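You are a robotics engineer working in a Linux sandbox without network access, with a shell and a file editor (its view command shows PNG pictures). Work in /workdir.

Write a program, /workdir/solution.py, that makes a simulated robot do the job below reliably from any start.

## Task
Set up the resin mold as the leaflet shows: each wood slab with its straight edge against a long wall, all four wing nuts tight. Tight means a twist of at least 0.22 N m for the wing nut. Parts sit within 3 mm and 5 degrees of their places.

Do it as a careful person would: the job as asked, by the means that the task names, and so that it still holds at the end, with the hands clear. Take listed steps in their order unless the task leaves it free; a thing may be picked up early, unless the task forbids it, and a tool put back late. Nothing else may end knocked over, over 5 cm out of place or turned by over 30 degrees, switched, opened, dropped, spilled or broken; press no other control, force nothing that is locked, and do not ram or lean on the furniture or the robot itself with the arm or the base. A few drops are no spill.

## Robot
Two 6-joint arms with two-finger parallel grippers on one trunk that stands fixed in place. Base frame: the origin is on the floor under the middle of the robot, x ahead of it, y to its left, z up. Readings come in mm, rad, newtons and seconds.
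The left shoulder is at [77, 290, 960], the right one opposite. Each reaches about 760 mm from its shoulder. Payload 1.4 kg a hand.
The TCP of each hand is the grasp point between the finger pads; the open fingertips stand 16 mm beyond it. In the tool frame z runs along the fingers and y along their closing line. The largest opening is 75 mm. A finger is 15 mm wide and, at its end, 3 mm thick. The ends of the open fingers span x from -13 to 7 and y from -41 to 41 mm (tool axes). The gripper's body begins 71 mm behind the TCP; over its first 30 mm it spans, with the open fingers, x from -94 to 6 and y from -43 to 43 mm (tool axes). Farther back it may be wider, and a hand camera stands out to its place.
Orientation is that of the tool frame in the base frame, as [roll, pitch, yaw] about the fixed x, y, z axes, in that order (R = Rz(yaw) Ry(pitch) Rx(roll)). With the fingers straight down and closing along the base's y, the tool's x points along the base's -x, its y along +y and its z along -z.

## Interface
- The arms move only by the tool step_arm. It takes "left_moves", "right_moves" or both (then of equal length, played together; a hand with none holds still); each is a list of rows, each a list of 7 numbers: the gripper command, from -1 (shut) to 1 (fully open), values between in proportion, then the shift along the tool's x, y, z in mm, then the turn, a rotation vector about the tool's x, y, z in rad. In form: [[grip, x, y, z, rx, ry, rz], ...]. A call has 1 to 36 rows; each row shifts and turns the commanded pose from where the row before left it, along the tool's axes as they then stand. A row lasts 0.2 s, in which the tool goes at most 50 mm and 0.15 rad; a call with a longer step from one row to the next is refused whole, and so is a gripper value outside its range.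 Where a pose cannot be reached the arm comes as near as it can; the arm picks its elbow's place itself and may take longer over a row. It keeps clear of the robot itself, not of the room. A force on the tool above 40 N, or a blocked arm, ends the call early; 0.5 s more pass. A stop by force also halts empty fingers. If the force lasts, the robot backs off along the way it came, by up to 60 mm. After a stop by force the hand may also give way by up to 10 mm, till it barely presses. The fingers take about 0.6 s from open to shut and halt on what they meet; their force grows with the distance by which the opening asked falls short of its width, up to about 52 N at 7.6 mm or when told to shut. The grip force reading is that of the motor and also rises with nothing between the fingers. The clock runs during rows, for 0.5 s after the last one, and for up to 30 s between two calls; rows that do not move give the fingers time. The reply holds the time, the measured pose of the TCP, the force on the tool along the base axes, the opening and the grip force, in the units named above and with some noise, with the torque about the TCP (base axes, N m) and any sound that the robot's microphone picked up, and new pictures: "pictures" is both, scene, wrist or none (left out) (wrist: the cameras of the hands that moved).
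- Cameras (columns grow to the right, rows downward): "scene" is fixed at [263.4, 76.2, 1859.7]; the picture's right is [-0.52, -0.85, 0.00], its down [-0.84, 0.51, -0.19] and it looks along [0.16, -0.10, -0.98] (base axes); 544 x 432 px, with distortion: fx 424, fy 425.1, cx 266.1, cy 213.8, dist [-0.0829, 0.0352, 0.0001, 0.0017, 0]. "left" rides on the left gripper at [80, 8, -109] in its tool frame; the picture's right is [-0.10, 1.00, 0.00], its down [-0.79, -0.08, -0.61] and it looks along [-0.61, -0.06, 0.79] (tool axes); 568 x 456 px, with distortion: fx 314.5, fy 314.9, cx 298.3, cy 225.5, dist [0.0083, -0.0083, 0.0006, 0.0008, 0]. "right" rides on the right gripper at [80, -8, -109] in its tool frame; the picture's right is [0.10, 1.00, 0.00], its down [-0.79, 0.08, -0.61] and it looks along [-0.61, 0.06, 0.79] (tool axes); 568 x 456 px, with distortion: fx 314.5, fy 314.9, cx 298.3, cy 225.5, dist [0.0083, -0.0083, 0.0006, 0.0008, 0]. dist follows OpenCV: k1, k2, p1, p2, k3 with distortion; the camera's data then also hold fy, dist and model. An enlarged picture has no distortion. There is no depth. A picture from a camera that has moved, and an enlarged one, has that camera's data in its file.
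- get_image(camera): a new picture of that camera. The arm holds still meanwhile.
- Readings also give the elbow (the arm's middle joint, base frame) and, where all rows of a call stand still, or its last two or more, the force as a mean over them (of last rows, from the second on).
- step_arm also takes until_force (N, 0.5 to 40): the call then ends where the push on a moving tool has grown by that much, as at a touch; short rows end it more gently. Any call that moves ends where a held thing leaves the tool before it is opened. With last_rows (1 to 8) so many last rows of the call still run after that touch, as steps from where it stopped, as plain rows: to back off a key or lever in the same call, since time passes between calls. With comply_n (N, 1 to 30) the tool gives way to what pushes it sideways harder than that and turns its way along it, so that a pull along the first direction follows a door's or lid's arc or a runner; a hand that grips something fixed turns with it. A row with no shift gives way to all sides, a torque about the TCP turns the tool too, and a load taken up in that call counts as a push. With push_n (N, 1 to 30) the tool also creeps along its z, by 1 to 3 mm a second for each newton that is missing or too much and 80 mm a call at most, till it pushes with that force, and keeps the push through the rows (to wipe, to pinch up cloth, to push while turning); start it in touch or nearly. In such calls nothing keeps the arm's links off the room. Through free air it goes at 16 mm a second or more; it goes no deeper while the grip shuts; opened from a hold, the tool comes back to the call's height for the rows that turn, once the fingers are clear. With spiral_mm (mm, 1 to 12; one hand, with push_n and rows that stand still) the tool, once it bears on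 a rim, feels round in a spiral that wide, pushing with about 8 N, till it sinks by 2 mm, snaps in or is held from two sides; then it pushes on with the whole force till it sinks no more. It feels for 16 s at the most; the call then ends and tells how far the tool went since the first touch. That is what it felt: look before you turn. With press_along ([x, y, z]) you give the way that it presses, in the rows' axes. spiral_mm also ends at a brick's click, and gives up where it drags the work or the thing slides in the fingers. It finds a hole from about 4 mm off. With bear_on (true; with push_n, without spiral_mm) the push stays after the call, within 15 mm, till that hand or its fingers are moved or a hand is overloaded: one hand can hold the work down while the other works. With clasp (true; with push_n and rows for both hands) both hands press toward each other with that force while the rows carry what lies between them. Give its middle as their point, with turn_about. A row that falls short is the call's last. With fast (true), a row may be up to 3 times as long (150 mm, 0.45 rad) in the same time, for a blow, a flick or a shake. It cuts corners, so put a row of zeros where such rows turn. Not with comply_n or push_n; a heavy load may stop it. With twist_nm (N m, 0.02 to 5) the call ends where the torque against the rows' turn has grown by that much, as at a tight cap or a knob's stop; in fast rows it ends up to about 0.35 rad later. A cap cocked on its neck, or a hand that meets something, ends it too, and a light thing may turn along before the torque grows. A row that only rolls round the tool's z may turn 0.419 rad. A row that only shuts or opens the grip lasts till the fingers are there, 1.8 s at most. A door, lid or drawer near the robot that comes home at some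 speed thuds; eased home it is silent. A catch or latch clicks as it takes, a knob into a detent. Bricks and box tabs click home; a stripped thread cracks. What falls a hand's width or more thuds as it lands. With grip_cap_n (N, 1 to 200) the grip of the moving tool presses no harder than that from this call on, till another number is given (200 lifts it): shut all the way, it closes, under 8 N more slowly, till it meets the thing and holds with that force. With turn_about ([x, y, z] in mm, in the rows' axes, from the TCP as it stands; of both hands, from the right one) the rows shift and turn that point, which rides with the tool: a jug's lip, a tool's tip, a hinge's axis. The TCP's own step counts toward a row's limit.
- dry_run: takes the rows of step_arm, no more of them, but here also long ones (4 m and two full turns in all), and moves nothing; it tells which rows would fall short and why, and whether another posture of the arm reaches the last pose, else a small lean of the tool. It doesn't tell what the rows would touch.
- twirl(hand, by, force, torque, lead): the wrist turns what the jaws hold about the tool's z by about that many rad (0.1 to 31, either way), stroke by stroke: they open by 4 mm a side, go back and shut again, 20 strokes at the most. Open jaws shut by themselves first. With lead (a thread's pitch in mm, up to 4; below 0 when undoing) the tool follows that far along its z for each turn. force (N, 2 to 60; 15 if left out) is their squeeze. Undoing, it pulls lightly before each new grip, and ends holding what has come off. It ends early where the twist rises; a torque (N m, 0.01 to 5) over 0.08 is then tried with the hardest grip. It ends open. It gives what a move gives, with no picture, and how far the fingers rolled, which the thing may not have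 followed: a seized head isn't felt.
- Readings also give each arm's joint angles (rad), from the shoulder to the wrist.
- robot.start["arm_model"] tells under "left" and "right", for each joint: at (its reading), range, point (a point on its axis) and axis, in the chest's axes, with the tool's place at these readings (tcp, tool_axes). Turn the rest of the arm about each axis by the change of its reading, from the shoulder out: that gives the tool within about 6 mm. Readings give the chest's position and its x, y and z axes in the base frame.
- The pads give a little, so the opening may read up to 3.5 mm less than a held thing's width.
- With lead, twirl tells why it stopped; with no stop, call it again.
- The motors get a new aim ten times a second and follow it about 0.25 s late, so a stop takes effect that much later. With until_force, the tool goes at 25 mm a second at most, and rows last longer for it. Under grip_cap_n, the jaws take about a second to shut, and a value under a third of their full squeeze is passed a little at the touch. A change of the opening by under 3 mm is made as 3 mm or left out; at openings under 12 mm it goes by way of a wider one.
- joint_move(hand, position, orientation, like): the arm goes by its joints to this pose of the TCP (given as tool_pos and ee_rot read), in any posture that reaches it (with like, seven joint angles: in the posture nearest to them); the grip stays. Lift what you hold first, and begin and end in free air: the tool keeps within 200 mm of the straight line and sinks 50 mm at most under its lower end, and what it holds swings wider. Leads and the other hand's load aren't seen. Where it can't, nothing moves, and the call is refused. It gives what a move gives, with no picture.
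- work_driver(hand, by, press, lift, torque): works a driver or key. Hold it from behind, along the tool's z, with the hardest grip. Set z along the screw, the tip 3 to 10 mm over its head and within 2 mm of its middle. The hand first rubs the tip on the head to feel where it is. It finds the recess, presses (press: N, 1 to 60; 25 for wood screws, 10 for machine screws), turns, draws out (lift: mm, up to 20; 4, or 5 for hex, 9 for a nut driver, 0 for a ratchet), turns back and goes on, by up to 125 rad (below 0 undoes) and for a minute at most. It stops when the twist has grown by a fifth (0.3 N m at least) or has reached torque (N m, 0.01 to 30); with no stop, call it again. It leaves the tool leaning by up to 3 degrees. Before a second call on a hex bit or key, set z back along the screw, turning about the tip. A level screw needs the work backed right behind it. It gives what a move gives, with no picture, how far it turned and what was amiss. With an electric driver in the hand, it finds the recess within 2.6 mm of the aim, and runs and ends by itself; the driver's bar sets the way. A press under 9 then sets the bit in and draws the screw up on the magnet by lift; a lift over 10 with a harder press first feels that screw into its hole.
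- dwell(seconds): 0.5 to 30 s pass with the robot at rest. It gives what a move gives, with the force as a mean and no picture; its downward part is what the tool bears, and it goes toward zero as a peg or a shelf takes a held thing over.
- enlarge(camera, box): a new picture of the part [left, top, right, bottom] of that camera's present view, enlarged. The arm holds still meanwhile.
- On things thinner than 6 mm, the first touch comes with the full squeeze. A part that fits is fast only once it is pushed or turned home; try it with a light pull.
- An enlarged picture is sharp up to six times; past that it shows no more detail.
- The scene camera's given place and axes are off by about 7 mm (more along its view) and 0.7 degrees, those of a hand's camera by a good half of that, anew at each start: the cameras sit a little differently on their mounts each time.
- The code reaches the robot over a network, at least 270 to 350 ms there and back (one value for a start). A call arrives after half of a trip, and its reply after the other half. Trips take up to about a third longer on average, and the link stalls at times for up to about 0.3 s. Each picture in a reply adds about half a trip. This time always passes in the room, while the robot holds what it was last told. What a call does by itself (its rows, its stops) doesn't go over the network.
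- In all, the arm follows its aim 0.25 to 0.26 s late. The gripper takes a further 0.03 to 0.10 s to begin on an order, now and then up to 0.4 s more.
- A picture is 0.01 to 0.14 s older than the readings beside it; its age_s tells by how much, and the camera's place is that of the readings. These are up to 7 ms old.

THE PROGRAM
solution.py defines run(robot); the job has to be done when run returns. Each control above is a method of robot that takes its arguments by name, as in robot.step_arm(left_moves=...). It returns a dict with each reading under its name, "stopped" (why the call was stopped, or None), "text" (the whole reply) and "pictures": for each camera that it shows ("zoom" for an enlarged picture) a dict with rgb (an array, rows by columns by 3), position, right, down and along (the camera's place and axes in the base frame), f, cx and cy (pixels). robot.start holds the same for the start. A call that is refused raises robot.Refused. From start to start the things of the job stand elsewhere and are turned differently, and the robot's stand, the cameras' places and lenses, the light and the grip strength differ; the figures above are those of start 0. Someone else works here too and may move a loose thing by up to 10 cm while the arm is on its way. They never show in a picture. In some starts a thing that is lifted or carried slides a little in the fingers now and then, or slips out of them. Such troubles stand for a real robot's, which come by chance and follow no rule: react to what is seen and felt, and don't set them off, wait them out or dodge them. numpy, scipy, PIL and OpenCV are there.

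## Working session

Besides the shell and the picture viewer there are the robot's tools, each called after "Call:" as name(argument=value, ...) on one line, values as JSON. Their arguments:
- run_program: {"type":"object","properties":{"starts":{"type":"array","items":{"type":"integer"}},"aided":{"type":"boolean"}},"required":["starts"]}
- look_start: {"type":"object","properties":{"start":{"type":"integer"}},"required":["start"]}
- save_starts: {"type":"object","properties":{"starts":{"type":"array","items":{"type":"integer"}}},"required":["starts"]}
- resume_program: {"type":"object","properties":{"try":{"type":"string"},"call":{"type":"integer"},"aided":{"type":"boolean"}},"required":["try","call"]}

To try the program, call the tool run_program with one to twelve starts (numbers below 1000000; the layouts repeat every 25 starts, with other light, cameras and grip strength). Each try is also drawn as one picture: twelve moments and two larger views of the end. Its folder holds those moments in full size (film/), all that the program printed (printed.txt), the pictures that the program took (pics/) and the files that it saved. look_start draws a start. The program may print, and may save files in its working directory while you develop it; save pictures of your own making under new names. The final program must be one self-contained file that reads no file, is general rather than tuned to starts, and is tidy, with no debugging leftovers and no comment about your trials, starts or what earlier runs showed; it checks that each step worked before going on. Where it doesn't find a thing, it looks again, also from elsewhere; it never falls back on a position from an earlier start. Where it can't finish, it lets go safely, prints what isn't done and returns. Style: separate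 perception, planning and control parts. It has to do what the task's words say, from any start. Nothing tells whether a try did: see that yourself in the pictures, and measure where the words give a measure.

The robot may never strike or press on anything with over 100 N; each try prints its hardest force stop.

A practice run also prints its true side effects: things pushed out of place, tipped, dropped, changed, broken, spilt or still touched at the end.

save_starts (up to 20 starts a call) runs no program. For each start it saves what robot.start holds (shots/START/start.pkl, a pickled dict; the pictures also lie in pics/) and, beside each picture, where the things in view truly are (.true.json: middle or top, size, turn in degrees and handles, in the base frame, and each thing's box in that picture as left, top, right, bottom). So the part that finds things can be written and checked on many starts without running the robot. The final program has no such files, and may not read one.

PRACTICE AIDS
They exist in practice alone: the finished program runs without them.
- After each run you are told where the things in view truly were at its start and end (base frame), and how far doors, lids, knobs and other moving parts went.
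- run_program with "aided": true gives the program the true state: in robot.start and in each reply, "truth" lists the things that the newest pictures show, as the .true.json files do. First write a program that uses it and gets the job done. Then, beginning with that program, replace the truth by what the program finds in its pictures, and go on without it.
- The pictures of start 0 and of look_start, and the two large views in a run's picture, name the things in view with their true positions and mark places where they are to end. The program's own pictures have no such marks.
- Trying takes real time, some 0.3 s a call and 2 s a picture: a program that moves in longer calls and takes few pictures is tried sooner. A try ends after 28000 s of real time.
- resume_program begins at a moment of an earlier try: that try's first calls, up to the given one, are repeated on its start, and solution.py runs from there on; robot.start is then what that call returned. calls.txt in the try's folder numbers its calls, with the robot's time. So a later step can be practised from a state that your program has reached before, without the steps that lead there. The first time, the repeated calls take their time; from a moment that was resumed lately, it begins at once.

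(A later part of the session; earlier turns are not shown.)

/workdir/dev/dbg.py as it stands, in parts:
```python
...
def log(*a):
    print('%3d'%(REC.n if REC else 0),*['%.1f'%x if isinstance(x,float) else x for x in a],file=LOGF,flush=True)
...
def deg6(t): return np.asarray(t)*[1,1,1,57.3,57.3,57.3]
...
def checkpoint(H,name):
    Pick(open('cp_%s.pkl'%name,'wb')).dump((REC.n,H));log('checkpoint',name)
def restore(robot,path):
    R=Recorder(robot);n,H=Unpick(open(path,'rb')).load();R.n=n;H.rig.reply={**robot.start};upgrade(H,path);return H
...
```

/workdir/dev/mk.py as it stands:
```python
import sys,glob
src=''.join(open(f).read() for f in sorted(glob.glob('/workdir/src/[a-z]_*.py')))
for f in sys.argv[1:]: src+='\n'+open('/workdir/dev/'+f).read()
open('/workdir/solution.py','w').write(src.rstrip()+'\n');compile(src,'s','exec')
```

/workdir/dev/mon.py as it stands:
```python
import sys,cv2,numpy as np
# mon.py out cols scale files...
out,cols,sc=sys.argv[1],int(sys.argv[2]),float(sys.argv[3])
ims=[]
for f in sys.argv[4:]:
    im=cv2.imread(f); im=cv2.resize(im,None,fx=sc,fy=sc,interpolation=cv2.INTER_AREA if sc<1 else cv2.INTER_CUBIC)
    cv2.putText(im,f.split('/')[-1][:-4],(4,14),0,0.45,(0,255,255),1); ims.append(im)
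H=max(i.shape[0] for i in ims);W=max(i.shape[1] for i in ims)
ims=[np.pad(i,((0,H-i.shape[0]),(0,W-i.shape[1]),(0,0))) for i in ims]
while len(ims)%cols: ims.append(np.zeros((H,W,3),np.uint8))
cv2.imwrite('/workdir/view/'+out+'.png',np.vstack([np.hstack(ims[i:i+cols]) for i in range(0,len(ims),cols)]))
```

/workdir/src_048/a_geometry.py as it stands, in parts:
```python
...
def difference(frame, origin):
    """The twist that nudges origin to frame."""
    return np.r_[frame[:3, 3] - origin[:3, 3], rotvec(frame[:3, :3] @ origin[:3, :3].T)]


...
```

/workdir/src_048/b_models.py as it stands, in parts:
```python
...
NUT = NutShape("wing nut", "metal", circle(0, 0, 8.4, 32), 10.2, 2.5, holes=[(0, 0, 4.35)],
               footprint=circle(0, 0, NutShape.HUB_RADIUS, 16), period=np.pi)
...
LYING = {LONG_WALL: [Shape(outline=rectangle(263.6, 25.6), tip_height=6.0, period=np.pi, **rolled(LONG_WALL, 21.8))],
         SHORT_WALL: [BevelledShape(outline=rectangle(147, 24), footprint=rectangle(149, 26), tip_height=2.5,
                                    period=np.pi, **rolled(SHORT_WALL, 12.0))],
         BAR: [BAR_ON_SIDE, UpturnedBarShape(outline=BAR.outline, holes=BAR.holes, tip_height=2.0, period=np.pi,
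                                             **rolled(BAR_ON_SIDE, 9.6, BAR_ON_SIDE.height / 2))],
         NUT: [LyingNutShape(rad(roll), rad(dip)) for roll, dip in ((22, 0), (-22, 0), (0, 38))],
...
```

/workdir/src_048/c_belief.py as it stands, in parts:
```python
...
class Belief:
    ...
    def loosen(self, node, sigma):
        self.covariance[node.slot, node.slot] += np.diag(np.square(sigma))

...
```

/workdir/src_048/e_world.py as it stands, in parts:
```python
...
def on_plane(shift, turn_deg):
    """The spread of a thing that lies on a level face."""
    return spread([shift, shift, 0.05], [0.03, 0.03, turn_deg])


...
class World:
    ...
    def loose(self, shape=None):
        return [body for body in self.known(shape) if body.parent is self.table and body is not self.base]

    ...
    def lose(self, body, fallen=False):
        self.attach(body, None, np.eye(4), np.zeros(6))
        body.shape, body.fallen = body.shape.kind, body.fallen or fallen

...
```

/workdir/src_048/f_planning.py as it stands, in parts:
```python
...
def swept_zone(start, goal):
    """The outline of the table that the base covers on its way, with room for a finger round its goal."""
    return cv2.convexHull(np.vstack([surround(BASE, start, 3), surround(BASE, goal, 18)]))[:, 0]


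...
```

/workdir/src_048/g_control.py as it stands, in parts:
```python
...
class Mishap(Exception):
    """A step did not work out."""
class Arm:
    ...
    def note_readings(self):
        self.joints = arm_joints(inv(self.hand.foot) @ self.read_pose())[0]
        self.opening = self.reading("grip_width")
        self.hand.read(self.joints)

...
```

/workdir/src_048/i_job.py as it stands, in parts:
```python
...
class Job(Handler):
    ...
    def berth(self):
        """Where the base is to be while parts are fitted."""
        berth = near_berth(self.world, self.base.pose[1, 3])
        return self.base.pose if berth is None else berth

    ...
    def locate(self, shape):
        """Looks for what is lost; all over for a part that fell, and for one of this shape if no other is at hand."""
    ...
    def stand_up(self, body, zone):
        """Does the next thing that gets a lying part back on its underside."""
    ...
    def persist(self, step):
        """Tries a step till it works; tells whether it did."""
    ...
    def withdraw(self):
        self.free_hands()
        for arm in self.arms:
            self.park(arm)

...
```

```bash
cd /workdir && cat src/e_world.py
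```

```text
# ======================================================================================
# Perception: the map of the table and the parts
# ======================================================================================
TABLE_HEIGHT, TABLE_SPREAD = 740.0, 25.0  # a work table's usual height, till the cameras tell
WORK_AREA = np.array([[150.0, -750.0], [900.0, 850.0]])


def on_plane(shift, turn_deg):
    """The spread of a thing that lies on a level face."""
    return spread([shift, shift, 0.05], [0.03, 0.03, turn_deg])


class Sight:
    """Pictures from one place of a camera, with what hides things in them."""

    def __init__(self, camera, views, screens):
        self.camera, self.views, self.screens = camera, views, screens
        self.table = camera.table_tint(views[0])


class Relief:
    """How high things stand on the table, as a grid. Zones are outlines to keep free."""
    STEP = 2.0

    def __init__(self, world, but=(), zones=()):
        self.level, self.grown = world.level, {}
        layers = [(outline, self.level + 5) for outline in zones]
        solids = [(frame, solid) for frame, steps, _ in world.furniture() for solid in steps]
        for body in world.resting():
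            if body not in but:
                solids += [(body.pose, solid) for solid in body.shape.extras]
                corners = apply(body.pose, at_height(body.shape.footprint, body.shape.height))
                layers.append((corners, corners[:, 2].max()))
        for frame, solid in solids:
            corners = apply(frame, solid.corners)
            layers.append((cv2.convexHull(corners[:, :2].astype(np.float32))[:, 0], corners[:, 2].max()))
        self.heights = np.full(self.cells(WORK_AREA[1])[::-1], self.level, np.float32)
        self.last = self.cells(WORK_AREA[1]) - 1
        for outline, top in sorted(layers, key=lambda layer: layer[1]):
            cv2.fillPoly(self.heights, [self.cells(outline)], float(top))

    def cells(self, points):
        return ((points[..., :2] - WORK_AREA[0]) / self.STEP).round().astype(np.int32)

    def clearance(self, points, margin):
        """How high the points are over everything within the margin to their sides."""
        if margin not in self.grown:
            size = 2 * round(margin / self.STEP) + 1
            self.grown[margin] = cv2.dilate(self.heights, cv2.getStructuringElement(cv2.MORPH_ELLIPSE, (size, size)))
        columns, rows = np.clip(self.cells(points), 0, self.last).T
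        return (points[:, 2] - self.grown[margin][rows, columns]).min()

    def resting(self, shape, x, y, yaw):
        """The pose against the table in which a part at this place comes to rest on what lies under it."""
        xs, slopes = np.linspace(-0.48, 0.48, 41) * shape.length, np.linspace(-0.3, 0.3, 61) * (shape.kind is not NUT)
        cells = np.clip(self.cells(apply(flat(x, y, 0, yaw), np.outer(xs, [1, 0, 0]))), 0, self.last)
        profile = ndimage.grey_opening(self.heights[cells[:, 1], cells[:, 0]], 3) - self.level
        heights = (profile - np.outer(slopes, xs)).max(axis=1)
        best = np.argmin(heights + np.abs(slopes))
        return flat(x, y, heights[best], yaw) @ pose(rot_y(-np.arctan(slopes[best])))


class World:
    """Where the table and the parts are believed to be."""

    def __init__(self):
        self.belief = Belief()
        self.table = self.belief.add(Node(None, flat(0, 0, TABLE_HEIGHT)), spread([0, 0, TABLE_SPREAD], 0))
        self.bodies = [self.belief.add(Body(shape, None, np.eye(4)), np.zeros(6))
                       for shape, count in KIT.items() for _ in range(count)]
        self.base = self.bodies[0]
        self.outline, self.leaflet = None, None

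    @property
    def level(self):
        return self.table.pose[2, 3]

    def known(self, shape=None):
        return [body for body in self.bodies if body.parent is not None and shape in (None, body.shape.kind)]

    def lost(self, shape=None):
        return [body for body in self.bodies if body.parent is None and shape in (None, body.shape)]

    def loose(self, shape=None):
        return [body for body in self.known(shape) if body.parent is self.table and body is not self.base]

    def mounted(self, shape=None):
        return [body for body in self.known(shape) if body.parent is self.base]

    def resting(self):
        return [body for body in self.known() if not isinstance(body.parent, Hand)]

    def attach(self, body, parent, local, sigma):
        body.parent, body.state = parent, local
        self.belief.forget(body, sigma)

    def perch(self, body, place, shift, turn_deg):
        """Puts a body at a place against the table; if that is off its top, height and tilt are unsure."""
        loft = spread([0, 0, 4], [8, 8, 0]) * (abs(place[2, 3]) > 3)
        self.attach(body, self.table, place, on_plane(shift, turn_deg) + loft)

    def lay(self, body, frame, shift=3.0, turn_deg=2.0):
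        self.attach(body, self.table, flat(frame[0, 3], frame[1, 3], 0, yaw_of(frame)), on_plane(shift, turn_deg))

    def lose(self, body, fallen=False):
        self.attach(body, None, np.eye(4), np.zeros(6))
        body.shape, body.fallen = body.shape.kind, body.fallen or fallen

    def blockers(self, sight, but):
        return sight.screens() + [(body.pose, body.shape.solids, 1.0) for body in self.known() if body is not but]

    def in_sight(self, sight):
        lens, view, out = inv(sight.camera.pose), sight.views[0], []
        for body in self.known():
            local = apply(lens @ body.pose, body.shape.rim[::8])
            if (view.shows(view.project(local)) & (local[:, 2] > 30)).any():
                out.append(body)
        return out

    def refine(self, sight, reaches=(8, 4, 2.5), start=None, extra=()):
        """Fits everything in sight to the pictures."""
        for body in self.bodies:
            body.seen, body.support = 0.0, 0.0
        return fit(self.belief, sight.views, sight.camera, self.in_sight(sight) + list(extra), sight.screens,
                   reaches, start)

    def group(self, body):
        """The body and what is mounted on it."""
        return [body] + [other for other in self.known() if other.parent is body]

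    def agreement(self, bodies=None):
        """How much edge of the bodies the last fit saw, and the share of it that agreed."""
        bodies = bodies or self.bodies
        seen = sum(body.seen for body in bodies)
        return seen, sum(body.seen * body.support for body in bodies) / max(seen, 1)

    def confirms(self, body, least=0.6):
        return self.agreement(self.group(body))[1] > least

    def update(self, sight, doubts=None, wide=False):
        """Fits all in sight. Where that goes badly it searches by colour: first for a shift of the
        whole view, then for each doubted body within its spread."""
        before, outcomes, doubts = self.belief.save(), [], doubts or {}
        large = [body for body in self.in_sight(sight) if body.shape.kind is not NUT]
        still = [body for body in large if body.parent is not sight.camera.parent]
        searches = [(None, []), (None, still)][::-1 if wide else 1]
        searches += [(body, [other for other in self.group(body) if other in large]) for body in doubts]
        for doubted, group in searches:
            if outcomes and not group:
                continue
            self.belief.restore(before)
            if doubted is not None:
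                self.belief.loosen(doubted, doubts[doubted])
            start = None
            if group:
                start = sweep(self.belief, sight.views[0], sight.camera, group, sight.table, sight.screens())
            self.refine(sight, start=start)
            seen, share = self.agreement()
            tallies = [(body.seen, body.support) for body in self.bodies]
            outcomes.append((seen * (share - 0.5) - 5 * len(outcomes), self.belief.save(), tallies))
            sure = all(self.confirms(body, 0.86 if isinstance(body.parent, Hand) else 0.7) for body in doubts)
            if sure and share > 0.75:
                break
        _, best, tallies = max(outcomes, key=lambda outcome: outcome[0])
        self.belief.restore(best)
        for body, tally in zip(self.bodies, tallies):
            body.seen, body.support = tally

    def drop_missing(self):
        """Gives up the loose parts that should have shown well in the last fit, and did not."""
        missing = [body for body in self.loose() if body.seen > 0.12 * len(body.shape.rim) + 25 and body.support < 0.3]
        for body in missing:
            self.lose(body)
        return missing

    def sharpest(self, sight, body):
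        """The most enlarged of the views that show the body's middle."""
        local = apply(inv(sight.camera.pose), body.pose[:3, 3] + UP * body.shape.height)
        return max(sight.views, key=lambda view: view.focal[0] * view.shows(view.project(local), 10))

    def align_wings(self, sight, nut):
        """Turns a nut about its axis to where its wings show best."""
        local, lens, blockers, view = nut.state, sight.camera.pose, self.blockers(sight, nut), self.sharpest(sight, nut)
        turns, scores = rad(np.arange(0, 180, 6)), []
        for turn in turns:
            nut.state = local @ flat(0, 0, 0, turn)
            scores.append(edge_score(view, lens, nut, blockers, 1.5) @ [1, -0.1])
        nut.state = local @ flat(0, 0, 0, turns[np.argmax(scores)])

    def try_place(self, sight, body, shape, place):
        """Fits a lost body, in this shape, from a proposed place; returns how well it agrees, and where."""
        before, nut, body.shape = self.belief.save(), shape.kind is NUT, shape
        self.perch(body, place, 8, 15 if nut else 4)
        blockers, lens, fill = self.blockers(sight, body), sight.camera.pose, 1.0
        views = [self.sharpest(sight, body)] if nut else sight.views[1:] or sight.views
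        if shape in LYING[NUT]:
            frames = [body.pose @ flat(0, 0, 0, turn) for turn in rad(np.arange(0, 360, 12))]
            frame, fill = match_silhouette(views[0], lens, sight.table, shape.extras, frames)
            self.perch(body, inv(self.table.pose) @ frame, 1, 5)
        else:
            fit(self.belief, views, sight.camera, [body], lambda: blockers, (8, 4))
            self.belief.loosen(body, on_plane(2, 10) if nut else on_plane(4, 2))
        if shape is NUT:
            self.align_wings(sight, body)
        fit(self.belief, views, sight.camera, [body], lambda: blockers, (4, 2.5) if nut else (6, 4, 2.5))
        log('      try', shape.name, shape is shape.kind, deg6(difference(place, np.eye(4))), deg6(difference(body.state, np.eye(4))), '%.0f %.2f %.2f' % (body.seen, body.support, fill))
        quality = body.support * min(1, body.seen / min(0.35 * len(shape.rim) + 4, 120), 0.4 + fill)
        unlikely = abs(place[2, 3]) > 3 if nut else shape is not shape.kind
        too_small = nut and norm((body.pose - lens)[:3, 3]) > 1.7 * views[0].focal[0]
        quality, place = quality - shape.lookalike * unlikely - too_small, body.state
        self.belief.restore(before)
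        self.lose(body)
        return quality, shape, place

    def propose(self, sight, shape, perched):
        """Places against the table where a lost part may lie in this shape: on the table itself, or on other parts."""
        eye, level = sight.camera.pose[:3, 3], self.level + max(shape.height, 10)
        covers = [(body.pose, body.shape.solids, 0) for body in self.known()
                  if not perched or body.shape.colour == shape.colour]
        top = TopView(sight.views, sight.camera.pose, sight.screens() + self.furniture() + covers, level,
                      WORK_AREA, 1.0 if shape is NUT else 2.0)
        top.keep_within(self.outline)
        count = len(self.lost(shape.kind)) + 2 + 2 * (shape.kind is NUT) + 2 * perched
        spots = (propose_nuts if shape is NUT else propose_long)(top, shape, sight.table, count, perched)
        if not perched:
            return [flat(x, y, 0, yaw) for x, y, yaw in spots]
        relief, places = Relief(self), []
        for x, y, yaw in spots:
            rests = {height: relief.resting(shape, *([x, y] + (eye[:2] - [x, y]) * height / (eye[2] - level)), yaw)
                     for height in range(0, 56, 5)}
            places.append(cheapest((abs(place[2, 3] - height), place) for height, place in rests.items()))
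        return [place for place in places if place[2, 3] > 3]

    def find_again(self, sight, body):
        """Searches the pictures for a loose part that does not show where it was believed to be."""
        hints = []
        if body.shape.kind is NUT:
            turn, shift = match_edges(self.sharpest(sight, body), sight.camera.pose, body, 14)
            frame = inv(self.table.pose) @ shifted(body.pose, shift) @ flat(0, 0, 0, turn)
            ray = (inv(self.table.pose) @ sight.camera.pose - frame)[:3, 3]
            hints = [shifted(frame, ray * ((body.state - frame)[2, 3] + error) / ray[2]) for error in (-3.5, 0, 3.5)]
        self.lose(body)
        self.discover(sight, [body.shape], hints, 0.62)
        self.refine(sight, (4, 2.5))

    def discover(self, sight, kinds=KIT, hints=(), least=0.72):
        """Searches the pictures for the parts that are lost, also at the hinted places."""
        for kind in kinds:
            lost = sorted(self.lost(kind), key=lambda body: body.fallen)
            if not lost:
                continue
            fits, fallen = [], lost[-1].fallen
            for shape in [kind] + LYING.get(kind, []) * fallen:
                places = [*hints, *self.propose(sight, shape, perched=False)]
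                if fallen:
                    places += self.propose(sight, shape, perched=True)
                turns = [0] if kind is NUT else np.arange(0, shape.period - 0.1, np.pi)
                fits += [self.try_place(sight, lost[0], shape, place @ flat(0, 0, 0, turn))
                         for place in places for turn in turns]
            for quality, shape, place in sorted(fits, key=lambda entry: -entry[0]):
                if lost and quality > least:
                    lost[-1].shape = shape
                    self.perch(lost[-1], place, 6, 3)
                    log('   found', shape.name, shape is kind, '%.2f' % quality, deg6(difference(place, np.eye(4))), self.overlaps(lost[-1]))
                    if self.overlaps(lost[-1]):
                        self.lose(lost[-1])
                    else:
                        lost.pop()
            if kind is BASE and self.known(BASE):
                self.refine(sight)
                if self.base.pose[0, 1] < 0:
                    self.base.state = self.base.state @ flat(0, 0, 0, np.pi)
                if self.leaflet is None:
                    self.find_leaflet(sight)

    def find_leaflet(self, sight):
        """The leaflet leans on its stand behind the base's first place: finds the outline of its grey sheet."""
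        view, lens, half = sight.views[0], inv(sight.camera.pose), LEAFLET_WIDTH / 2
        grey = likeness(tint(cv2.blur(view.rgb, (2, 2))), "paper", sight.table)
        rim, ways = along_line([(half, 0), (half, LEAFLET_HEIGHT), (-half, LEAFLET_HEIGHT), (-half, 0), (half, 0)], 20)
        inward = ways[:, ::-1] * [-1, 1]
        bands = np.array([rim + 6 * inward, rim - 6 * inward]) @ [[0, 1, 0], [LEAFLET_SLOPE, 0, 1]]

        def contrast(frame):
            pixels = view.project(apply(lens @ frame, bands)).astype(np.float32)
            inner, outer = cv2.remap(grey, pixels, None, cv2.INTER_LINEAR)
            return (inner - 0.7 * outer).mean()

        x, y = self.base.pose[:2, 3]
        self.leaflet = max((flat(x + dx, y + dy, self.level, rad(yaw)) for dx in range(112, 190, 6)
                            for dy in range(-140, 141, 6) for yaw in range(-6, 7, 2)), key=contrast)

    def find_outline(self, sight):
        top = TopView(sight.views, sight.camera.pose, [], self.level, WORK_AREA, 2.0)
        self.outline = table_outline(top, sight.table)

    def on_table(self, points):
        """How far inside the table's edges each point is."""
        outline = self.outline.astype(np.float32)
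        return np.array([cv2.pointPolygonTest(outline, (float(x), float(y)), True) for x, y, *_ in points])

    def furniture(self):
        """The leaflet on its stand, as blockers."""
        if self.leaflet is None:
            return []
        ys = (-LEAFLET_WIDTH / 2 - 8, LEAFLET_WIDTH / 2 + 8)
        steps = [Solid(box((0.85 * LEAFLET_SLOPE * z - 5, LEAFLET_DEPTH), ys, (0, z + 30)))
                 for z in np.arange(0, LEAFLET_HEIGHT, 30)]
        return [(self.leaflet, steps, 0.0)]

    def overlaps(self, body):
        inner = apply(body.pose, body.shape.face * [1, 1, 0] + [0, 0, 1.5])
        return any((other.shape.solids[0].distance(apply(inv(other.pose), inner)) < -1).mean() > 0.1
                   for other in self.known() if other is not body)
```

```bash
cd /workdir && cat src/g_control.py; cat dev/_res.py; sed -n 438,472p runs/048_start159/calls.txt | tr '\n' ';'
```

```text
# ======================================================================================
# Control: the arms
# ======================================================================================
STIFFNESS = np.array([80.0, 80.0, 80.0, 12.0, 10.0, 10.0])  # N m per rad
STICTION = np.array([3.5, 12.0, 7.0, 6.0, 4.5, 5.0]) / 1000  # how far a joint's aim leads it
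MOST_SAG = np.array([0.03, 0.09, 0.11, 0.08, 0.04, 0.06])


class Mishap(Exception):
    """A step did not work out."""


class Arm:
    """One arm with its gripper and camera. Poses are true ones, as the belief has them.

    The soft joints stay behind their aim: by the sag from weight, and by what friction keeps stuck.
    The order is the opening that the fingers were last told, the load is the part between them.
    """

    def __init__(self, rig, name):
        self.rig, self.name, start, belief = rig, name, rig.reply, rig.world.belief
        foot = pose(position=np.add(start["chest position"], (60, 300 * SIDE[name], 0)))
        self.hand = belief.add(Hand(foot), Hand.SPREAD)
        picture = start["pictures"][name]
        mount = inv(self.read_pose()) @ picture_pose(picture)
        self.camera = belief.add(Camera(self.hand, mount, picture), spread(3.5, 0.3))
        self.note_readings()
        self.aim, self.order = self.joints, self.opening
        self.sag, self.stuck = np.zeros(6), np.zeros(6)
        self.fingers_seen, self.load, self.parked = False, None, False

    def reading(self, what):
        return self.rig.reply[f"{self.name}_{what}"]

    def read_pose(self):
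        return pose(Rotation.from_euler("xyz", self.reading("ee_rot")).as_matrix(), self.reading("tool_pos"))

    def note_readings(self):
        self.joints = arm_joints(inv(self.hand.foot) @ self.read_pose())[0]
        self.opening = self.reading("grip_width")
        self.hand.read(self.joints)

    @property
    def pose(self):
        return self.hand.pose

    def rows(self, aims, pace, turn_pace, ease):
        """Rows of step_arm that lead through the aims of the joints; eased ones keep the soft arm from swinging."""
        def steps(path):
            frames = [arm_chain(joints)[2] for joints in path]
            return [difference(inv(a) @ b, np.eye(4)) for a, b in zip(frames, frames[1:])]

        path = [self.aim]
        for aim in aims:
            for count in itertools.count(1 + int(np.abs(aim - path[-1])[1:4].max() * 300 / pace)):
                stage = np.linspace(path[-1], aim, count + 1)
                if all(norm(step[:3]) <= pace and norm(step[3:]) <= turn_pace for step in steps(stage)):
                    break
            path.extend(stage[1:])
        if ease:
            marks = np.arange(len(path))
            progress = np.convolve(np.pad(marks, 2, "edge"), np.ones(3) / 3, "valid")
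            path = np.array([np.interp(progress, marks, column) for column in np.transpose(path)]).T
        grip = float(np.clip(2 * self.order / FULL_OPENING - 1, -1, 1))
        return [[grip, *map(float, step)] for step in steps(path)]

    def drive(self, aims, pace=35.0, turn_pace=0.13, look=False, opening=None, ease=False, **options):
        """Leads the joints' aim through the given values, once the fingers are at the opening if one is given."""
        rows, aims, self.parked = [], [bent(aim, 0.33) for aim in aims], False
        if opening is not None:
            self.order = opening
            rows = self.rows([self.aim], pace, turn_pace, False)
        if aims:
            rows += self.rows(aims, pace, turn_pace, ease)
        for first in range(0, len(rows), 36):
            pictures = "wrist" if look and first + 36 >= len(rows) else "none"
            moves = {f"{self.name}_moves": rows[first:first + 36]}
            reply = self.rig.call("step_arm", pictures=pictures, **moves, **options)
            if reply["stopped"]:
                self.aim, self.stuck = self.joints, np.zeros(6)
                if "twist_nm" in options and "torque" in reply["stopped"]:
                    return
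                raise Mishap(f"the {self.name} arm was stopped: {reply['stopped']}")
        self.aim = aims[-1] if aims else self.aim

    def lead(self, start, end):
        """By how much the aim must lead for the joints to go from start to end against friction."""
        return np.clip(self.stuck + 3 * (end - start), -STICTION, STICTION)

    def travel(self, path, learn=0.7, **options):
        """Moves freely through the joint readings of the path."""
        aims, start = [], self.joints
        for joints in path:
            self.stuck = self.lead(start, joints)
            aims.append(joints + self.sag + self.stuck)
            start = joints
        self.drive(aims, ease=True, **options)
        if norm((arm_chain(path[-1])[2] - arm_chain(self.joints)[2])[:3, 3]) > 35:
            self.aim, self.sag, self.stuck = self.joints, np.zeros(6), np.zeros(6)
            raise Mishap(f"the {self.name} arm did not get where it was sent")
        self.sag = np.clip(self.sag + learn * (path[-1] - self.joints), -MOST_SAG, MOST_SAG)

    def press(self, poses, force=(0, 0, 0), **options):
        """Leads the tool through the poses, with the aim beyond them by what gives the force, in N."""
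        aims, start = [], self.joints
        for tool, push in zip(poses, np.broadcast_to(force, (len(poses), 3))):
            joints = self.hand.joints_for(tool)
            points, axes, frame = arm_chain(joints)
            self.stuck, start = self.lead(start, joints), joints
            torques = np.cross(axes, frame[:3, 3] - points) @ push / 1000
            aims.append(joints + self.sag + self.stuck + torques / STIFFNESS)
        self.drive(aims, **options)

    def relax(self, **options):
        """Brings the aim back to where the tool is, so that it stops pressing."""
        self.stuck = np.zeros(6)
        self.drive([self.joints + self.sag], **options)

    def line(self, start, end, step=25.0):
        """Joint readings along the straight way between two poses."""
        way = difference(end, start)
        count = max(1, int(np.ceil(max(norm(way[:3]) / step, norm(way[3:]) / 0.12))))
        return [self.hand.joints_for(blend(start, end, (i + 1) / count)) for i in range(count)]

    def move(self, *targets, **options):
        """Moves freely along straight ways through the poses."""
        starts = (self.pose, *targets)
        self.travel([joints for a, b in zip(starts, targets) for joints in self.line(a, b)], **options)

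    def miss(self, target):
        return difference(target, self.pose)

    def settle(self, target, across=0.8, along=1.5, tries=4, turn=0.012):
        """Corrects till the tool is within so many mm of the pose, sideways and in height."""
        for _ in range(tries):
            miss = self.miss(target)
            if norm(miss[:2]) < across and abs(miss[2]) < along and norm(miss[3:]) < turn:
                break
            self.move(target, learn=0.5)

    def set_opening(self, opening):
        self.drive([], opening=opening)

    @property
    def twist(self):
        """The torque against a clockwise turn of the hanging tool, in N m."""
        return self.reading("ft_torque")[2]

    def carrying(self, frame):
        """The tool's pose that puts what it holds at the frame."""
        return frame @ inv(self.load.state)

    def points(self):
        """Points all over the hand and what it holds, in the tool's axes."""
        points = hand_points(round(max(self.order, self.opening)))
        if self.load is None:
            return points
        return np.vstack([points, apply(self.load.state, self.load.shape.underside)])

    def screens(self):
        """What of the hand hides things from its camera."""
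        return [(self.pose, hand_solids(round(self.opening)), 1.5 if self.fingers_seen else 7.0)]

    def calibrate_camera(self, sight):
        """Finds where the camera sits, from the open fingertips in its picture."""
        belief = self.rig.world.belief
        before = belief.save()
        tips = [Body(FingerShape(side), self.hand, pose(position=(0, side * self.opening / 2, 0))) for side in (-1, 1)]
        fit(belief, sight.views, self.camera, tips, reaches=(20, 12, 6, 3, 2.5))
        self.fingers_seen = min(tip.support for tip in tips) > 0.85
        if not self.fingers_seen:
            belief.restore(before)

    def body_screens(self):
        """What of the arm hides things from other cameras."""
        points = apply(self.hand.true_foot, arm_chain(self.joints)[0])
        joints = [points[0] - 150 * UP, *points[1:5], apply(self.pose, (-30, 0, -70)), self.camera.pose[:3, 3]]
        cube = box(*[(-42, 42)] * 3)
        links = [Solid(np.vstack([a + cube, b + cube])) for a, b in zip(joints, joints[1:])]
        return [(np.eye(4), links, 0.0), (self.pose, hand_solids(round(self.opening)), 5.0)]


class Rig:
    """The robot with its two arms and three cameras."""

    def __init__(self, robot, world):
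        self.robot, self.world, self.reply = robot, world, robot.start
        self.arms = [Arm(self, name) for name in SIDE]
        picture = robot.start["pictures"]["scene"]
        self.scene_camera = world.belief.add(Camera(None, picture_pose(picture), picture), spread(8, 0.6))

    def call(self, control, **arguments):
        try:
            reply = getattr(self.robot, control)(**arguments)
        except self.robot.Refused as refusal:
            raise Mishap(f"{control} was refused: {refusal}") from refusal
        if "left_tool_pos" in reply:
            self.reply = reply
            for arm in self.arms:
                arm.note_readings()
        return reply

    def picture(self, camera):
        return View(self.call("get_image", camera=camera)["pictures"][camera])

    def enlarged(self, camera, view, centre, times):
        """An enlarged picture round a pixel of the camera's whole view."""
        size = view.size / times
        corner = np.clip(centre - size / 2, 0, view.size - size)
        window = [int(value) for value in (*corner, *(corner + size))]
        return View(self.robot.enlarge(camera=camera, box=window)["pictures"]["zoom"])

    def scene_sight(self, area=None, grain=1.1):
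        """The scene camera's picture, with enlarged ones of about grain mm a pixel that cover the area's points."""
        view = self.picture("scene")
        screens = [screen for arm in self.arms for screen in arm.body_screens()]
        sight = Sight(self.scene_camera, [view], lambda: list(screens))
        if area is None:
            return sight
        local = apply(inv(self.scene_camera.pose), area)
        times = np.clip(np.median(local[:, 2]) / view.focal[0] / grain, 1.5, 6)
        pixels = view.project(local)
        pixels, size = pixels[view.shows(pixels, 0)], view.size / times
        while len(pixels) > 0.02 * len(area):
            corner = pixels[pixels[:, 1].argmin()]
            band = pixels[pixels[:, 1] < corner[1] + size[1] - 6]
            centre = np.array([band[:, 0].min(), corner[1]]) - 3 + size / 2
            sight.views.append(self.enlarged("scene", view, centre, times))
            pixels = pixels[(np.abs(pixels - centre) > size / 2 - 2).any(axis=1)]
        return sight

    def hand_sight(self, arm, close_up=None, times=3.0):
        """The picture that came with the arm's last move, or a new one, and an enlarged one round a point."""
        picture = self.reply["pictures"].get(arm.name)
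        views = [View(picture) if picture else self.picture(arm.name)]
        if close_up is not None:
            centre = views[0].project(apply(inv(arm.camera.pose), close_up))
            views.append(self.enlarged(arm.name, views[0], centre, times))
        self.world.belief.forget(arm.hand, Hand.PLAY_SPREAD, Hand.PLAY)
        arm.hand.state = arm.hand.state * (np.arange(len(arm.hand.state)) < Hand.PLAY.start)
        return Sight(arm.camera, views, arm.screens)


def run(robot):
    H=restore(robot,'/workdir/runs/045_start131/cp_loop.pkl');W=H.world
    H.persist(list(H.steps())[10][1]);H.withdraw()
438 1258.1 s step_arm;439 1259.3 s step_arm;440 1260.6 s step_arm;441 1262.5 s step_arm;442 1274.6 s step_arm;443 1275.1 s get_image;444 1275.7 s enlarge;445 1276.3 s enlarge;446 1276.8 s enlarge;447 1291.3 s get_image;448 1291.8 s enlarge;449 1292.3 s enlarge;450 1292.8 s enlarge;451 1315.0 s step_arm;452 1315.6 s enlarge;453 1317.5 s dwell;454 1317.9 s get_image;455 1318.5 s enlarge;456 1335.8 s step_arm;457 1337.0 s step_arm;458 1338.7 s step_arm;459 1345.9 s step_arm;460 1346.5 s enlarge;461 1348.4 s step_arm;462 1350.2 s step_arm;463 1351.9 s step_arm;464 1353.8 s step_arm;465 1358.6 s step_arm;466 1362.0 s step_arm;467 1363.7 s step_arm;468 1364.8 s step_arm;469 1366.0 s step_arm;470 1367.9 s step_arm;471 1380.8 s step_arm;472 1381.2 s get_image;
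```

```bash
cd /workdir && cat > dev/_res.py <<'EOF'
def run(robot):
    H=restore(robot,'/workdir/runs/049_start159/cp_14.pkl');W=H.world
    for a in H.arms:
        a.note_readings();a.aim=a.joints+a.sag;a.stuck=np.zeros(6);a.parked=True;a.order=a.opening
    for nut in W.loose(NUT): W.lose(nut,fallen=True)
    W.belief.loosen(W.base,on_plane(10,3))
    def step():
        checkpoint(H,'c%03d'%REC.n)
        for _ in range(8):
            H.locate(NUT);nut=W.loose(NUT)[0]
            log('STATE',LYING[NUT].index(nut.shape) if nut.shape is not NUT else 'upright',deg6(difference(nut.state,np.eye(4))))
            if nut.shape is NUT: return
            checkpoint(H,'c%03d'%REC.n)
            H.stand_up(nut,swept_zone(H.base.pose,H.berth()))
        raise Mishap('loop')
    H.persist(step);H.withdraw()
EOF
python dev/mk.py dbg.py _res.py
```

```text
(no output)
```

Call:
resume_program(try="048_start159", call=442)

```text
start 159: the program ran to its end; ended at 1397 s after 30 calls; force stops 0; side effects: none; picture: runs/050_start159/film.png
truly, at the start (base frame, mm): long mold wall middle [565.0, 259.0, 753.0], turned 2.0 degrees; short mold wall middle [387.0, 249.0, 753.0], turned 7.0 degrees; walnut slab middle [490.0, -152.0, 749.0], turned 5.0 degrees; clamp bar middle [461.0, 549.0, 749.0], turned -99.0 degrees; long mold wall middle [609.0, 315.0, 753.0], turned 3.0 degrees; short mold wall middle [373.0, 73.0, 753.0], turned -11.0 degrees; maple slab middle [612.0, -244.0, 749.0], turned 1.0 degrees; clamp bar middle [617.0, 412.0, 749.0], turned -121.0 degrees; wing nut middle [397.0, -333.0, 750.0], turned 25.0 degrees; wing nut middle [563.0, -307.0, 750.0], turned 160.0 degrees; wing nut middle [509.0, -408.0, 750.0], turned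 56.0 degrees; wing nut middle [617.0, -415.0, 750.0], turned 107.0 degrees; mold base middle [570.0, 50.0, 772.0], turned -90.0 degrees
truly, at the end (base frame, mm): long mold wall middle [340.0, 293.0, 768.0], turned -90.0 degrees; short mold wall middle [421.0, 177.0, 768.0], turned -90.0 degrees; walnut slab middle [376.0, 291.0, 764.0], turned -90.0 degrees; clamp bar middle [422.0, 355.0, 782.0], turned -90.0 degrees; long mold wall middle [503.0, 293.0, 768.0], turned 90.0 degrees; short mold wall middle [423.0, 409.0, 768.0], turned -90.0 degrees; maple slab middle [469.0, 292.0, 764.0], turned 90.0 degrees; clamp bar middle [422.0, 233.0, 782.0], turned -90.0 degrees; wing nut middle [341.0, 354.0, 801.0], turned 62.0 degrees; wing nut middle [471.0, -313.0, 748.0], turned -45.0 degrees; wing nut middle [506.0, 104.0, 750.0], turned 177.0 degrees; wing nut middle [341.0, 234.0, 801.0], turned -140.0 degrees; mold base middle [422.0, 294.0, 772.0], turned -90.0 degrees
```

```bash
cd /workdir && cp dev/final_048.py solution.py; cut -c1-170 runs/050_start159/log.txt | head -120; cd runs/048_start159/pics; python /workdir/dev/mon.py s159c 3 0.8 483_zoom.png 488_right.png 493_right.png 496_zoom.png 497_zoom.png 498_zoom.png 533_left.png 534_left.png 535_left.png
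```

```text
441 checkpoint c441
445       try wing nut True [514. 119.   0.   0.   0.   0.] [514.4 119.4  -0.    0.   -0.  109.3] 59 0.67 1.00
445       try wing nut True [ 473. -317.    0.    0.    0.    0.] [ 473.  -315.4   -0.    -0.    -0.   148.1] 56 0.53 1.00
445       try wing nut True [504. 103.   0.   0.   0.   0.] [501.8 102.1  -0.   -0.   -0.  151.4] 56 0.70 1.00
445       try wing nut True [ 474. -303.    0.    0.    0.    0.] [ 474.4 -303.7    0.     0.    -0.   149.7] 56 0.59 1.00
445       try wing nut True [ 399. -174.    0.    0.    0.    0.] [ 398.1 -173.    -0.    -0.    -0.    22.2] 59 0.27 1.00
445       try wing nut True [446.8 205.5  33.8   0.    0.    0. ] [448.  207.7  33.9  -0.5  -0.8 106.4] 56 0.57 1.00
445       try wing nut True [444.9 290.4  33.8   0.    0.    0. ] [446.3 291.7  33.9   0.2  -0.2  98.1] 61 0.59 1.00
445       try wing nut True [487.2 166.6  41.7   0.    0.    0. ] [488.2 165.1  41.8   0.7   0.5 149.3] 59 0.46 1.00
445       try wing nut True [443.9 276.8  33.8   0.    0.    0. ] [442.3 276.6  33.7   0.4   0.4  66.9] 62 0.50 1.00
445       try wing nut True [450.7 393.9  33.8   0.    0.    0. ] [452.4 395.   34.   -2.3   1.8  93.2] 59 0.56 1.00
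445       try wing nut True [446.8 304.1  33.8   0.    0.    0. ] [449.3 304.9  34.    0.4  -0.3  76.1] 62 0.59 1.00
445       try wing nut False [514. 112.   0.   0.   0.   0.] [513.9 112.1  -0.   -0.   -0.   -0.5] 73 0.77 0.64
445       try wing nut False [ 478. -308.    0.    0.    0.   60.] [ 476.3 -310.     0.     0.     0.    47.7] 68 0.65 0.34
445       try wing nut False [ 476. -324.    0.    0.    0.  135.] [ 475.7 -309.3   -0.    -0.    -0.    39.4] 79 0.62 0.32
445       try wing nut False [ 890. -488.    0.    0.    0.    0.] [ 908.  -499.2    0.    -0.     0.    72. ] 19 0.20 0.26
445       try wing nut False [ 474. -288.    0.    0.    0.  135.] [ 473.7 -304.5   -0.    -0.     0.    51.5] 65 0.51 0.24
445       try wing nut False [439.8 203.8  15.7   0.    0.    0. ] [451.2 184.8  16.    0.2   0.1 119.8] 10 0.63 0.02
445       try wing nut False [425.9 259.2  15.7   0.    0.   90. ] [421.5 246.1  15.4  -1.5  -0.9  78.2] 19 0.41 0.01
445       try wing nut False [437.8 387.9  15.7   0.    0.  105. ] [ 426.8  407.1   14.9    2.4    0.4 -100. ] 25 0.51 0.02
445       try wing nut False [398.2 389.9  15.7   0.    0.    0. ] [ 386.1  405.    15.1    2.1   -1.  -120.4] 21 0.47 0.04
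445       try wing nut False [406.1 201.8  15.7   0.    0.    0. ] [389.3 203.5  15.7  -0.    0.  156. ] 0 0.00 0.03
445       try wing nut False [447.7 324.6  15.7   0.    0.    0. ] [466.9 333.7  15.7  -0.    0.  168. ] 0 0.00 0.02
445       try wing nut False [370.5 423.3  40.4   0.    0.   90. ] [389.  425.9  40.5   3.   -1.1  90.4] 77 0.50 0.21
445       try wing nut False [514. 112.   0.   0.   0.   0.] [514.3 112.6  -0.    0.   -0.  -12.9] 73 0.95 0.66
445       try wing nut False [ 478. -308.    0.    0.    0.   60.] [ 478.7 -309.6   -0.     0.    -0.    60.7] 74 0.46 0.40
445       try wing nut False [ 476. -324.    0.    0.    0.  135.] [ 478.3 -309.4    0.     0.    -0.    62.7] 74 0.46 0.40
445       try wing nut False [ 890. -488.    0.    0.    0.    0.] [ 904.2 -497.6   -0.    -0.    -0.   107.8] 24 0.35 0.29
445       try wing nut False [ 474. -288.    0.    0.    0.  135.] [ 476.2 -305.5    0.     0.     0.    38.6] 79 0.61 0.32
445       try wing nut False [439.8 203.8  15.7   0.    0.    0. ] [ 458.5  207.3   15.7    0.1   -0.5 -156.1] 12 0.60 0.02
445       try wing nut False [425.9 259.2  15.7   0.    0.   90. ] [406.  251.6  15.7   0.   -0.   42. ] 0 0.00 0.01
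445       try wing nut False [437.8 387.9  15.7   0.    0.  105. ] [427.  407.2  15.8  -0.6  -0.8 -99. ] 18 0.46 0.02
445       try wing nut False [398.2 389.9  15.7   0.    0.    0. ] [392.1 408.9  15.5  -0.1   0.5 -96.2] 11 0.57 0.04
445       try wing nut False [406.1 201.8  15.7   0.    0.    0. ] [414.7 182.4  15.3  -0.3  -0.5  72.5] 23 0.37 0.03
445       try wing nut False [447.7 324.6  15.7   0.    0.    0. ] [464.9 327.6  15.7  -0.    0.  168. ] 0 0.00 0.02
445       try wing nut False [370.5 423.3  40.4   0.    0.   90. ] [388.9 425.8  40.   -0.5   0.9  77.3] 84 0.53 0.23
445       try wing nut False [514. 112.   0.   0.   0.   0.] [515.2 111.7   0.   -0.   -0.   -0.3] 68 0.76 0.51
445       try wing nut False [ 478. -308.    0.    0.    0.   60.] [ 476.4 -309.8    0.     0.     0.    46.8] 75 0.86 0.43
445       try wing nut False [ 476. -324.    0.    0.    0.  135.] [ 476.  -308.7    0.     0.    -0.    40.3] 74 0.74 0.45
445       try wing nut False [ 890. -488.    0.    0.    0.    0.] [ 908.  -499.2   -0.     0.     0.    84.1] 24 0.33 0.25
445       try wing nut False [ 474. -288.    0.    0.    0.  135.] [ 477.1 -306.4    0.     0.     0.    39. ] 74 0.68 0.32
445       try wing nut False [439.8 203.8  15.7   0.    0.    0. ] [459.6 210.3  16.1  -0.9   1.  -47.4] 29 0.56 0.02
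445       try wing nut False [425.9 259.2  15.7   0.    0.   90. ] [420.  269.8  15.    0.6  -2.1 -42.8] 73 0.42 0.01
445       try wing nut False [437.8 387.9  15.7   0.    0.  105. ] [427.  407.2  15.7  -0.2  -0.6 -87. ] 17 0.45 0.03
445       try wing nut False [398.2 389.9  15.7   0.    0.    0. ] [387.2 407.9  15.3   0.7   0.9 -96.4] 12 0.41 0.05
445       try wing nut False [406.1 201.8  15.7   0.    0.    0. ] [416.9 181.7  15.8   0.9  -0.3  84.4] 26 0.37 0.03
445       try wing nut False [447.7 324.6  15.7   0.    0.    0. ] [465.6 326.3  15.7  -0.    0.  168. ] 0 0.00 0.02
445       try wing nut False [370.5 423.3  40.4   0.    0.   90. ] [388.3 424.1  40.8  -0.8   1.6  90.9] 81 0.48 0.28
445    found wing nut False 0.95 [514.3 112.6  -0.    0.   -0.  -12.9] False
445 survey lost []
445 STATE 1 [514.3 112.   -0.    0.   -0.  -13. ]
445 checkpoint c445
445 plan wing nut left False 5.4 [514.3 112. ] [474.  85.]
447    look l 671 0.80 
447       try wing nut True [516.  111.9  -3.5   0.    0.  -11.5] [515.4 112.1  -3.8   3.6   2.1  96.8] 254 0.31 1.00
447       try wing nut True [513.5 112.6  -0.    0.    0.  -11.5] [513.5 112.5  -0.    0.    0.   96.3] 254 0.25 1.00
447       try wing nut True [511.1 113.3   3.5   0.    0.  -11.5] [513.6 112.5  -1.6   4.8   3.4  98.4] 254 0.39 1.00
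447       try wing nut True [512. 102.   0.   0.   0.   0.] [511.7 101.8  -0.   -0.   -0.  141.4] 230 0.19 1.00
447       try wing nut True [504. 125.   0.   0.   0.   0.] [503.2 124.6  -0.   -0.   -0.  168.9] 193 0.15 1.00
447       try wing nut True [518. 116.   0.   0.   0.   0.] [519.  116.3  -0.   -0.   -0.  109.6] 252 0.15 1.00
447       try wing nut True [ 777. -453.    0.    0.    0.    0.] [ 777.  -451.    -0.     0.     0.   123.8] 35 0.69 1.00
447       try wing nut True [502.   5.   0.   0.   0.   0.] [500.8   4.7  -0.    0.   -0.  130.3] 107 0.14 1.00
447       try wing nut False [516.  111.9  -3.5   0.    0.  -11.5] [522.8 104.1  -3.6   1.1  -0.6  48.4] 270 0.27 0.37
447       try wing nut False [513.5 112.6  -0.    0.    0.  -11.5] [520.3 105.1  -0.    0.    0.   49. ] 268 0.24 0.36
447       try wing nut False [511.1 113.3   3.5   0.    0.  -11.5] [509.5 114.4   3.4   0.5   0.7  13.2] 274 0.20 0.36
447       try wing nut False [514. 112.   0.   0.   0.   0.] [520.3 105.3   0.    0.    0.   49.1] 268 0.24 0.36
447       try wing nut False [530. 102.   0.   0.   0.  90.] [517.7 104.6  -0.   -0.   -0.   55.5] 271 0.23 0.43
447       try wing nut False [ 834. -444.    0.    0.    0.   90.] [ 780.7 -404.4   -0.    -0.    -0.    41.9] 46 0.27 0.06
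447       try wing nut False [ 878. -442.    0.    0.    0.   90.] [ 905.8 -496.2   -0.    -0.    -0.  -114.1] 43 0.23 0.02
447       try wing nut False [ 614. -102.    0.    0.    0.  165.] [ 648.4 -118.7    0.     0.     0.   165. ] 22 0.00 0.09
447       try wing nut False [478.  161.3  15.4   0.    0.   90. ] [468.9 155.4  15.4  -0.4   1.4 -99.8] 155 0.41 0.24
447       try wing nut False [519.8 155.4  15.4   0.    0.   90. ] [513.2 162.   15.7  -1.1  -0.4 -41.7] 77 0.20 0.33
447       try wing nut False [516.  111.9  -3.5   0.    0.  -11.5] [515.4 112.4  -2.1   1.8   0.5 -10.5] 296 0.59 0.49
447       try wing nut False [513.5 112.6  -0.    0.    0.  -11.5] [513.3 112.9  -0.    0.    0.  -11.5] 294 0.55 0.51
447       try wing nut False [511.1 113.3   3.5   0.    0.  -11.5] [510.6 114.    3.   -0.3   0.8 -11.5] 291 0.51 0.52
447       try wing nut False [514. 112.   0.   0.   0.   0.] [513.3 112.9   0.    0.   -0.  -11.6] 294 0.59 0.51
447       try wing nut False [530. 102.   0.   0.   0.  90.] [514.3 113.    0.   -0.    0.  -17.8] 292 0.27 0.43
447       try wing nut False [ 834. -444.    0.    0.    0.   90.] [ 782.  -401.5   -0.     0.    -0.    54. ] 51 0.36 0.06
447       try wing nut False [ 878. -442.    0.    0.    0.   90.] [ 841.3 -406.     0.     0.     0.  -126. ] 42 0.22 0.02
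447       try wing nut False [ 614. -102.    0.    0.    0.  165.] [ 647.7 -120.4    0.    -0.    -0.  -171. ] 19 0.00 0.11
447       try wing nut False [478.  161.3  15.4   0.    0.   90. ] [495.3 158.   15.4  -1.4  -0.6 -90.2] 164 0.30 0.25
447       try wing nut False [519.8 155.4  15.4   0.    0.   90. ] [522.8 170.3  15.2   0.4  -0.2 -90. ] 18 0.09 0.36
447       try wing nut False [516.  111.9  -3.5   0.    0.  -11.5] [521.  110.2  -3.6   0.3   0.4   0.1] 255 0.22 0.38
447       try wing nut False [513.5 112.6  -0.    0.    0.  -11.5] [518.  111.2  -0.    0.    0.    0.9] 257 0.17 0.39
447       try wing nut False [511.1 113.3   3.5   0.    0.  -11.5] [515.4 112.5   3.3  -0.2  -0.7   1.3] 259 0.21 0.40
447       try wing nut False [514. 112.   0.   0.   0.   0.] [517.6 111.5   0.    0.   -0.    0.1] 257 0.18 0.38
447       try wing nut False [530. 102.   0.   0.   0.  90.] [519.2 101.7  -0.   -0.    0.  -15.6] 240 0.16 0.36
447       try wing nut False [ 834. -444.    0.    0.    0.   90.] [ 775.6 -398.3    0.     0.     0.   -66. ] 59 0.24 0.06
447       try wing nut False [ 878. -442.    0.    0.    0.   90.] [ 894.  -483.2   -0.    -0.    -0.   114. ] 52 0.33 0.02
447       try wing nut False [ 614. -102.    0.    0.    0.  165.] [ 650.  -114.6    0.     0.     0.     9. ] 0 0.00 0.09
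447       try wing nut False [478.  161.3  15.4   0.    0.   90. ] [492.1 159.5  15.4   1.4  -0.3 -90.7] 170 0.25 0.26
447       try wing nut False [519.8 155.4  15.4   0.    0.   90. ] [523.9 171.6  15.4   0.    0.  -42. ] 0 0.00 0.41
447 MISHAP the wing nut is not where it was
450 checkpoint c450
455       try wing nut True [514. 119.   0.   0.   0.   0.] [514.5 119.6  -0.   -0.   -0.   33.7] 58 0.61 1.00
455       try wing nut True [ 473. -317.    0.    0.    0.    0.] [ 473.  -315.5   -0.     0.    -0.   148.9] 56 0.55 1.00
455       try wing nut True [ 474. -303.    0.    0.    0.    0.] [ 474.6 -305.3    0.     0.    -0.   107.3] 57 0.60 1.00
455       try wing nut True [505. 103.   0.   0.   0.   0.] [507.9 102.8   0.    0.   -0.  130.7] 58 0.52 1.00
455       try wing nut True [ 399. -174.    0.    0.    0.    0.] [ 398.2 -173.    -0.    -0.    -0.    22.4] 60 0.26 1.00
455       try wing nut True [445.8 208.5  33.5   0.    0.    0. ] [447.4 209.8  33.6  -0.8   0.4 105.1] 52 0.54 1.00
455       try wing nut True [487.2 166.6  41.4   0.    0.    0. ] [488.1 166.   41.5  -0.5   0.6  -5. ] 58 0.57 1.00
455       try wing nut True [444.9 290.4  33.5   0.    0.    0. ] [446.4 292.   33.6  -0.2   0.5  97.8] 61 0.60 1.00
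455       try wing nut True [443.9 276.8  33.5   0.    0.    0. ] [442.3 276.7  33.4  -0.    0.2  67.4] 62 0.48 1.00
455       try wing nut True [450.7 392.9  33.5   0.    0.    0. ] [452.7 393.4  33.7  -1.2   0.8  32.5] 60 0.57 1.00
455       try wing nut True [446.8 304.1  33.5   0.    0.    0. ] [448.7 304.9  33.7   1.3   0.5  90. ] 62 0.56 1.00
455       try wing nut False [514. 112.   0.   0.   0.   0.] [513.9 112.1  -0.   -0.   -0.   -0.7] 73 0.78 0.64
455       try wing nut False [ 478. -308.    0.    0.    0.   30.] [ 475.1 -309.2   -0.    -0.     0.    42. ] 79 0.51 0.33
455       try wing nut False [ 494. -306.    0.    0.    0.  135.] [ 476.3 -310.1    0.     0.     0.    49.9] 67 0.59 0.32
455       try wing nut False [ 890. -488.    0.    0.    0.    0.] [ 908.  -499.2    0.    -0.     0.    72. ] 19 0.22 0.26
455       try wing nut False [ 460. -308.    0.    0.    0.  120.] [ 473.9 -307.6   -0.     0.    -0.    47.5] 69 0.58 0.31
455       try wing nut False [439.8 203.8  15.3   0.    0.    0. ] [ 458.8  208.3   15.3    1.4    1.1 -168.8] 13 0.60 0.02
455       try wing nut False [425.9 259.2  15.3   0.    0.   90. ] [406.1 248.3  15.5   0.1   0.5 138.1] 32 0.45 0.01
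455       try wing nut False [437.8 387.9  15.3   0.    0.  105. ] [426.9 407.1  14.7   2.2   1.1 -99.8] 25 0.51 0.02
455       try wing nut False [398.2 389.9  15.3   0.    0.    0. ] [ 386.1  405.    14.8    2.2   -0.5 -120.4] 21 0.55 0.04
455       try wing nut False [406.1 201.8  15.3   0.    0.    0. ] [412.6 183.2  14.9  -2.9  -0.6  71.8] 26 0.35 0.03
455       try wing nut False [447.7 324.6  15.3   0.    0.    0. ] [466.3 328.3  15.3   0.   -0.  156. ] 0 0.00 0.02
455       try wing nut False [439.8 275.1  15.3   0.    0.    0. ] [451.7 261.6  15.7   1.7  -1.2 156.1] 9 0.74 0.02
455       try wing nut False [514. 112.   0.   0.   0.   0.] [514.3 112.6  -0.    0.   -0.  -13. ] 73 0.94 0.67
455       try wing nut False [ 478. -308.    0.    0.    0.   30.] [ 476.7 -308.6    0.     0.    -0.    51.9] 74 0.65 0.40
455       try wing nut False [ 494. -306.    0.    0.    0.  135.] [ 476.5 -308.8    0.     0.    -0.    49.7] 73 0.61 0.40
```

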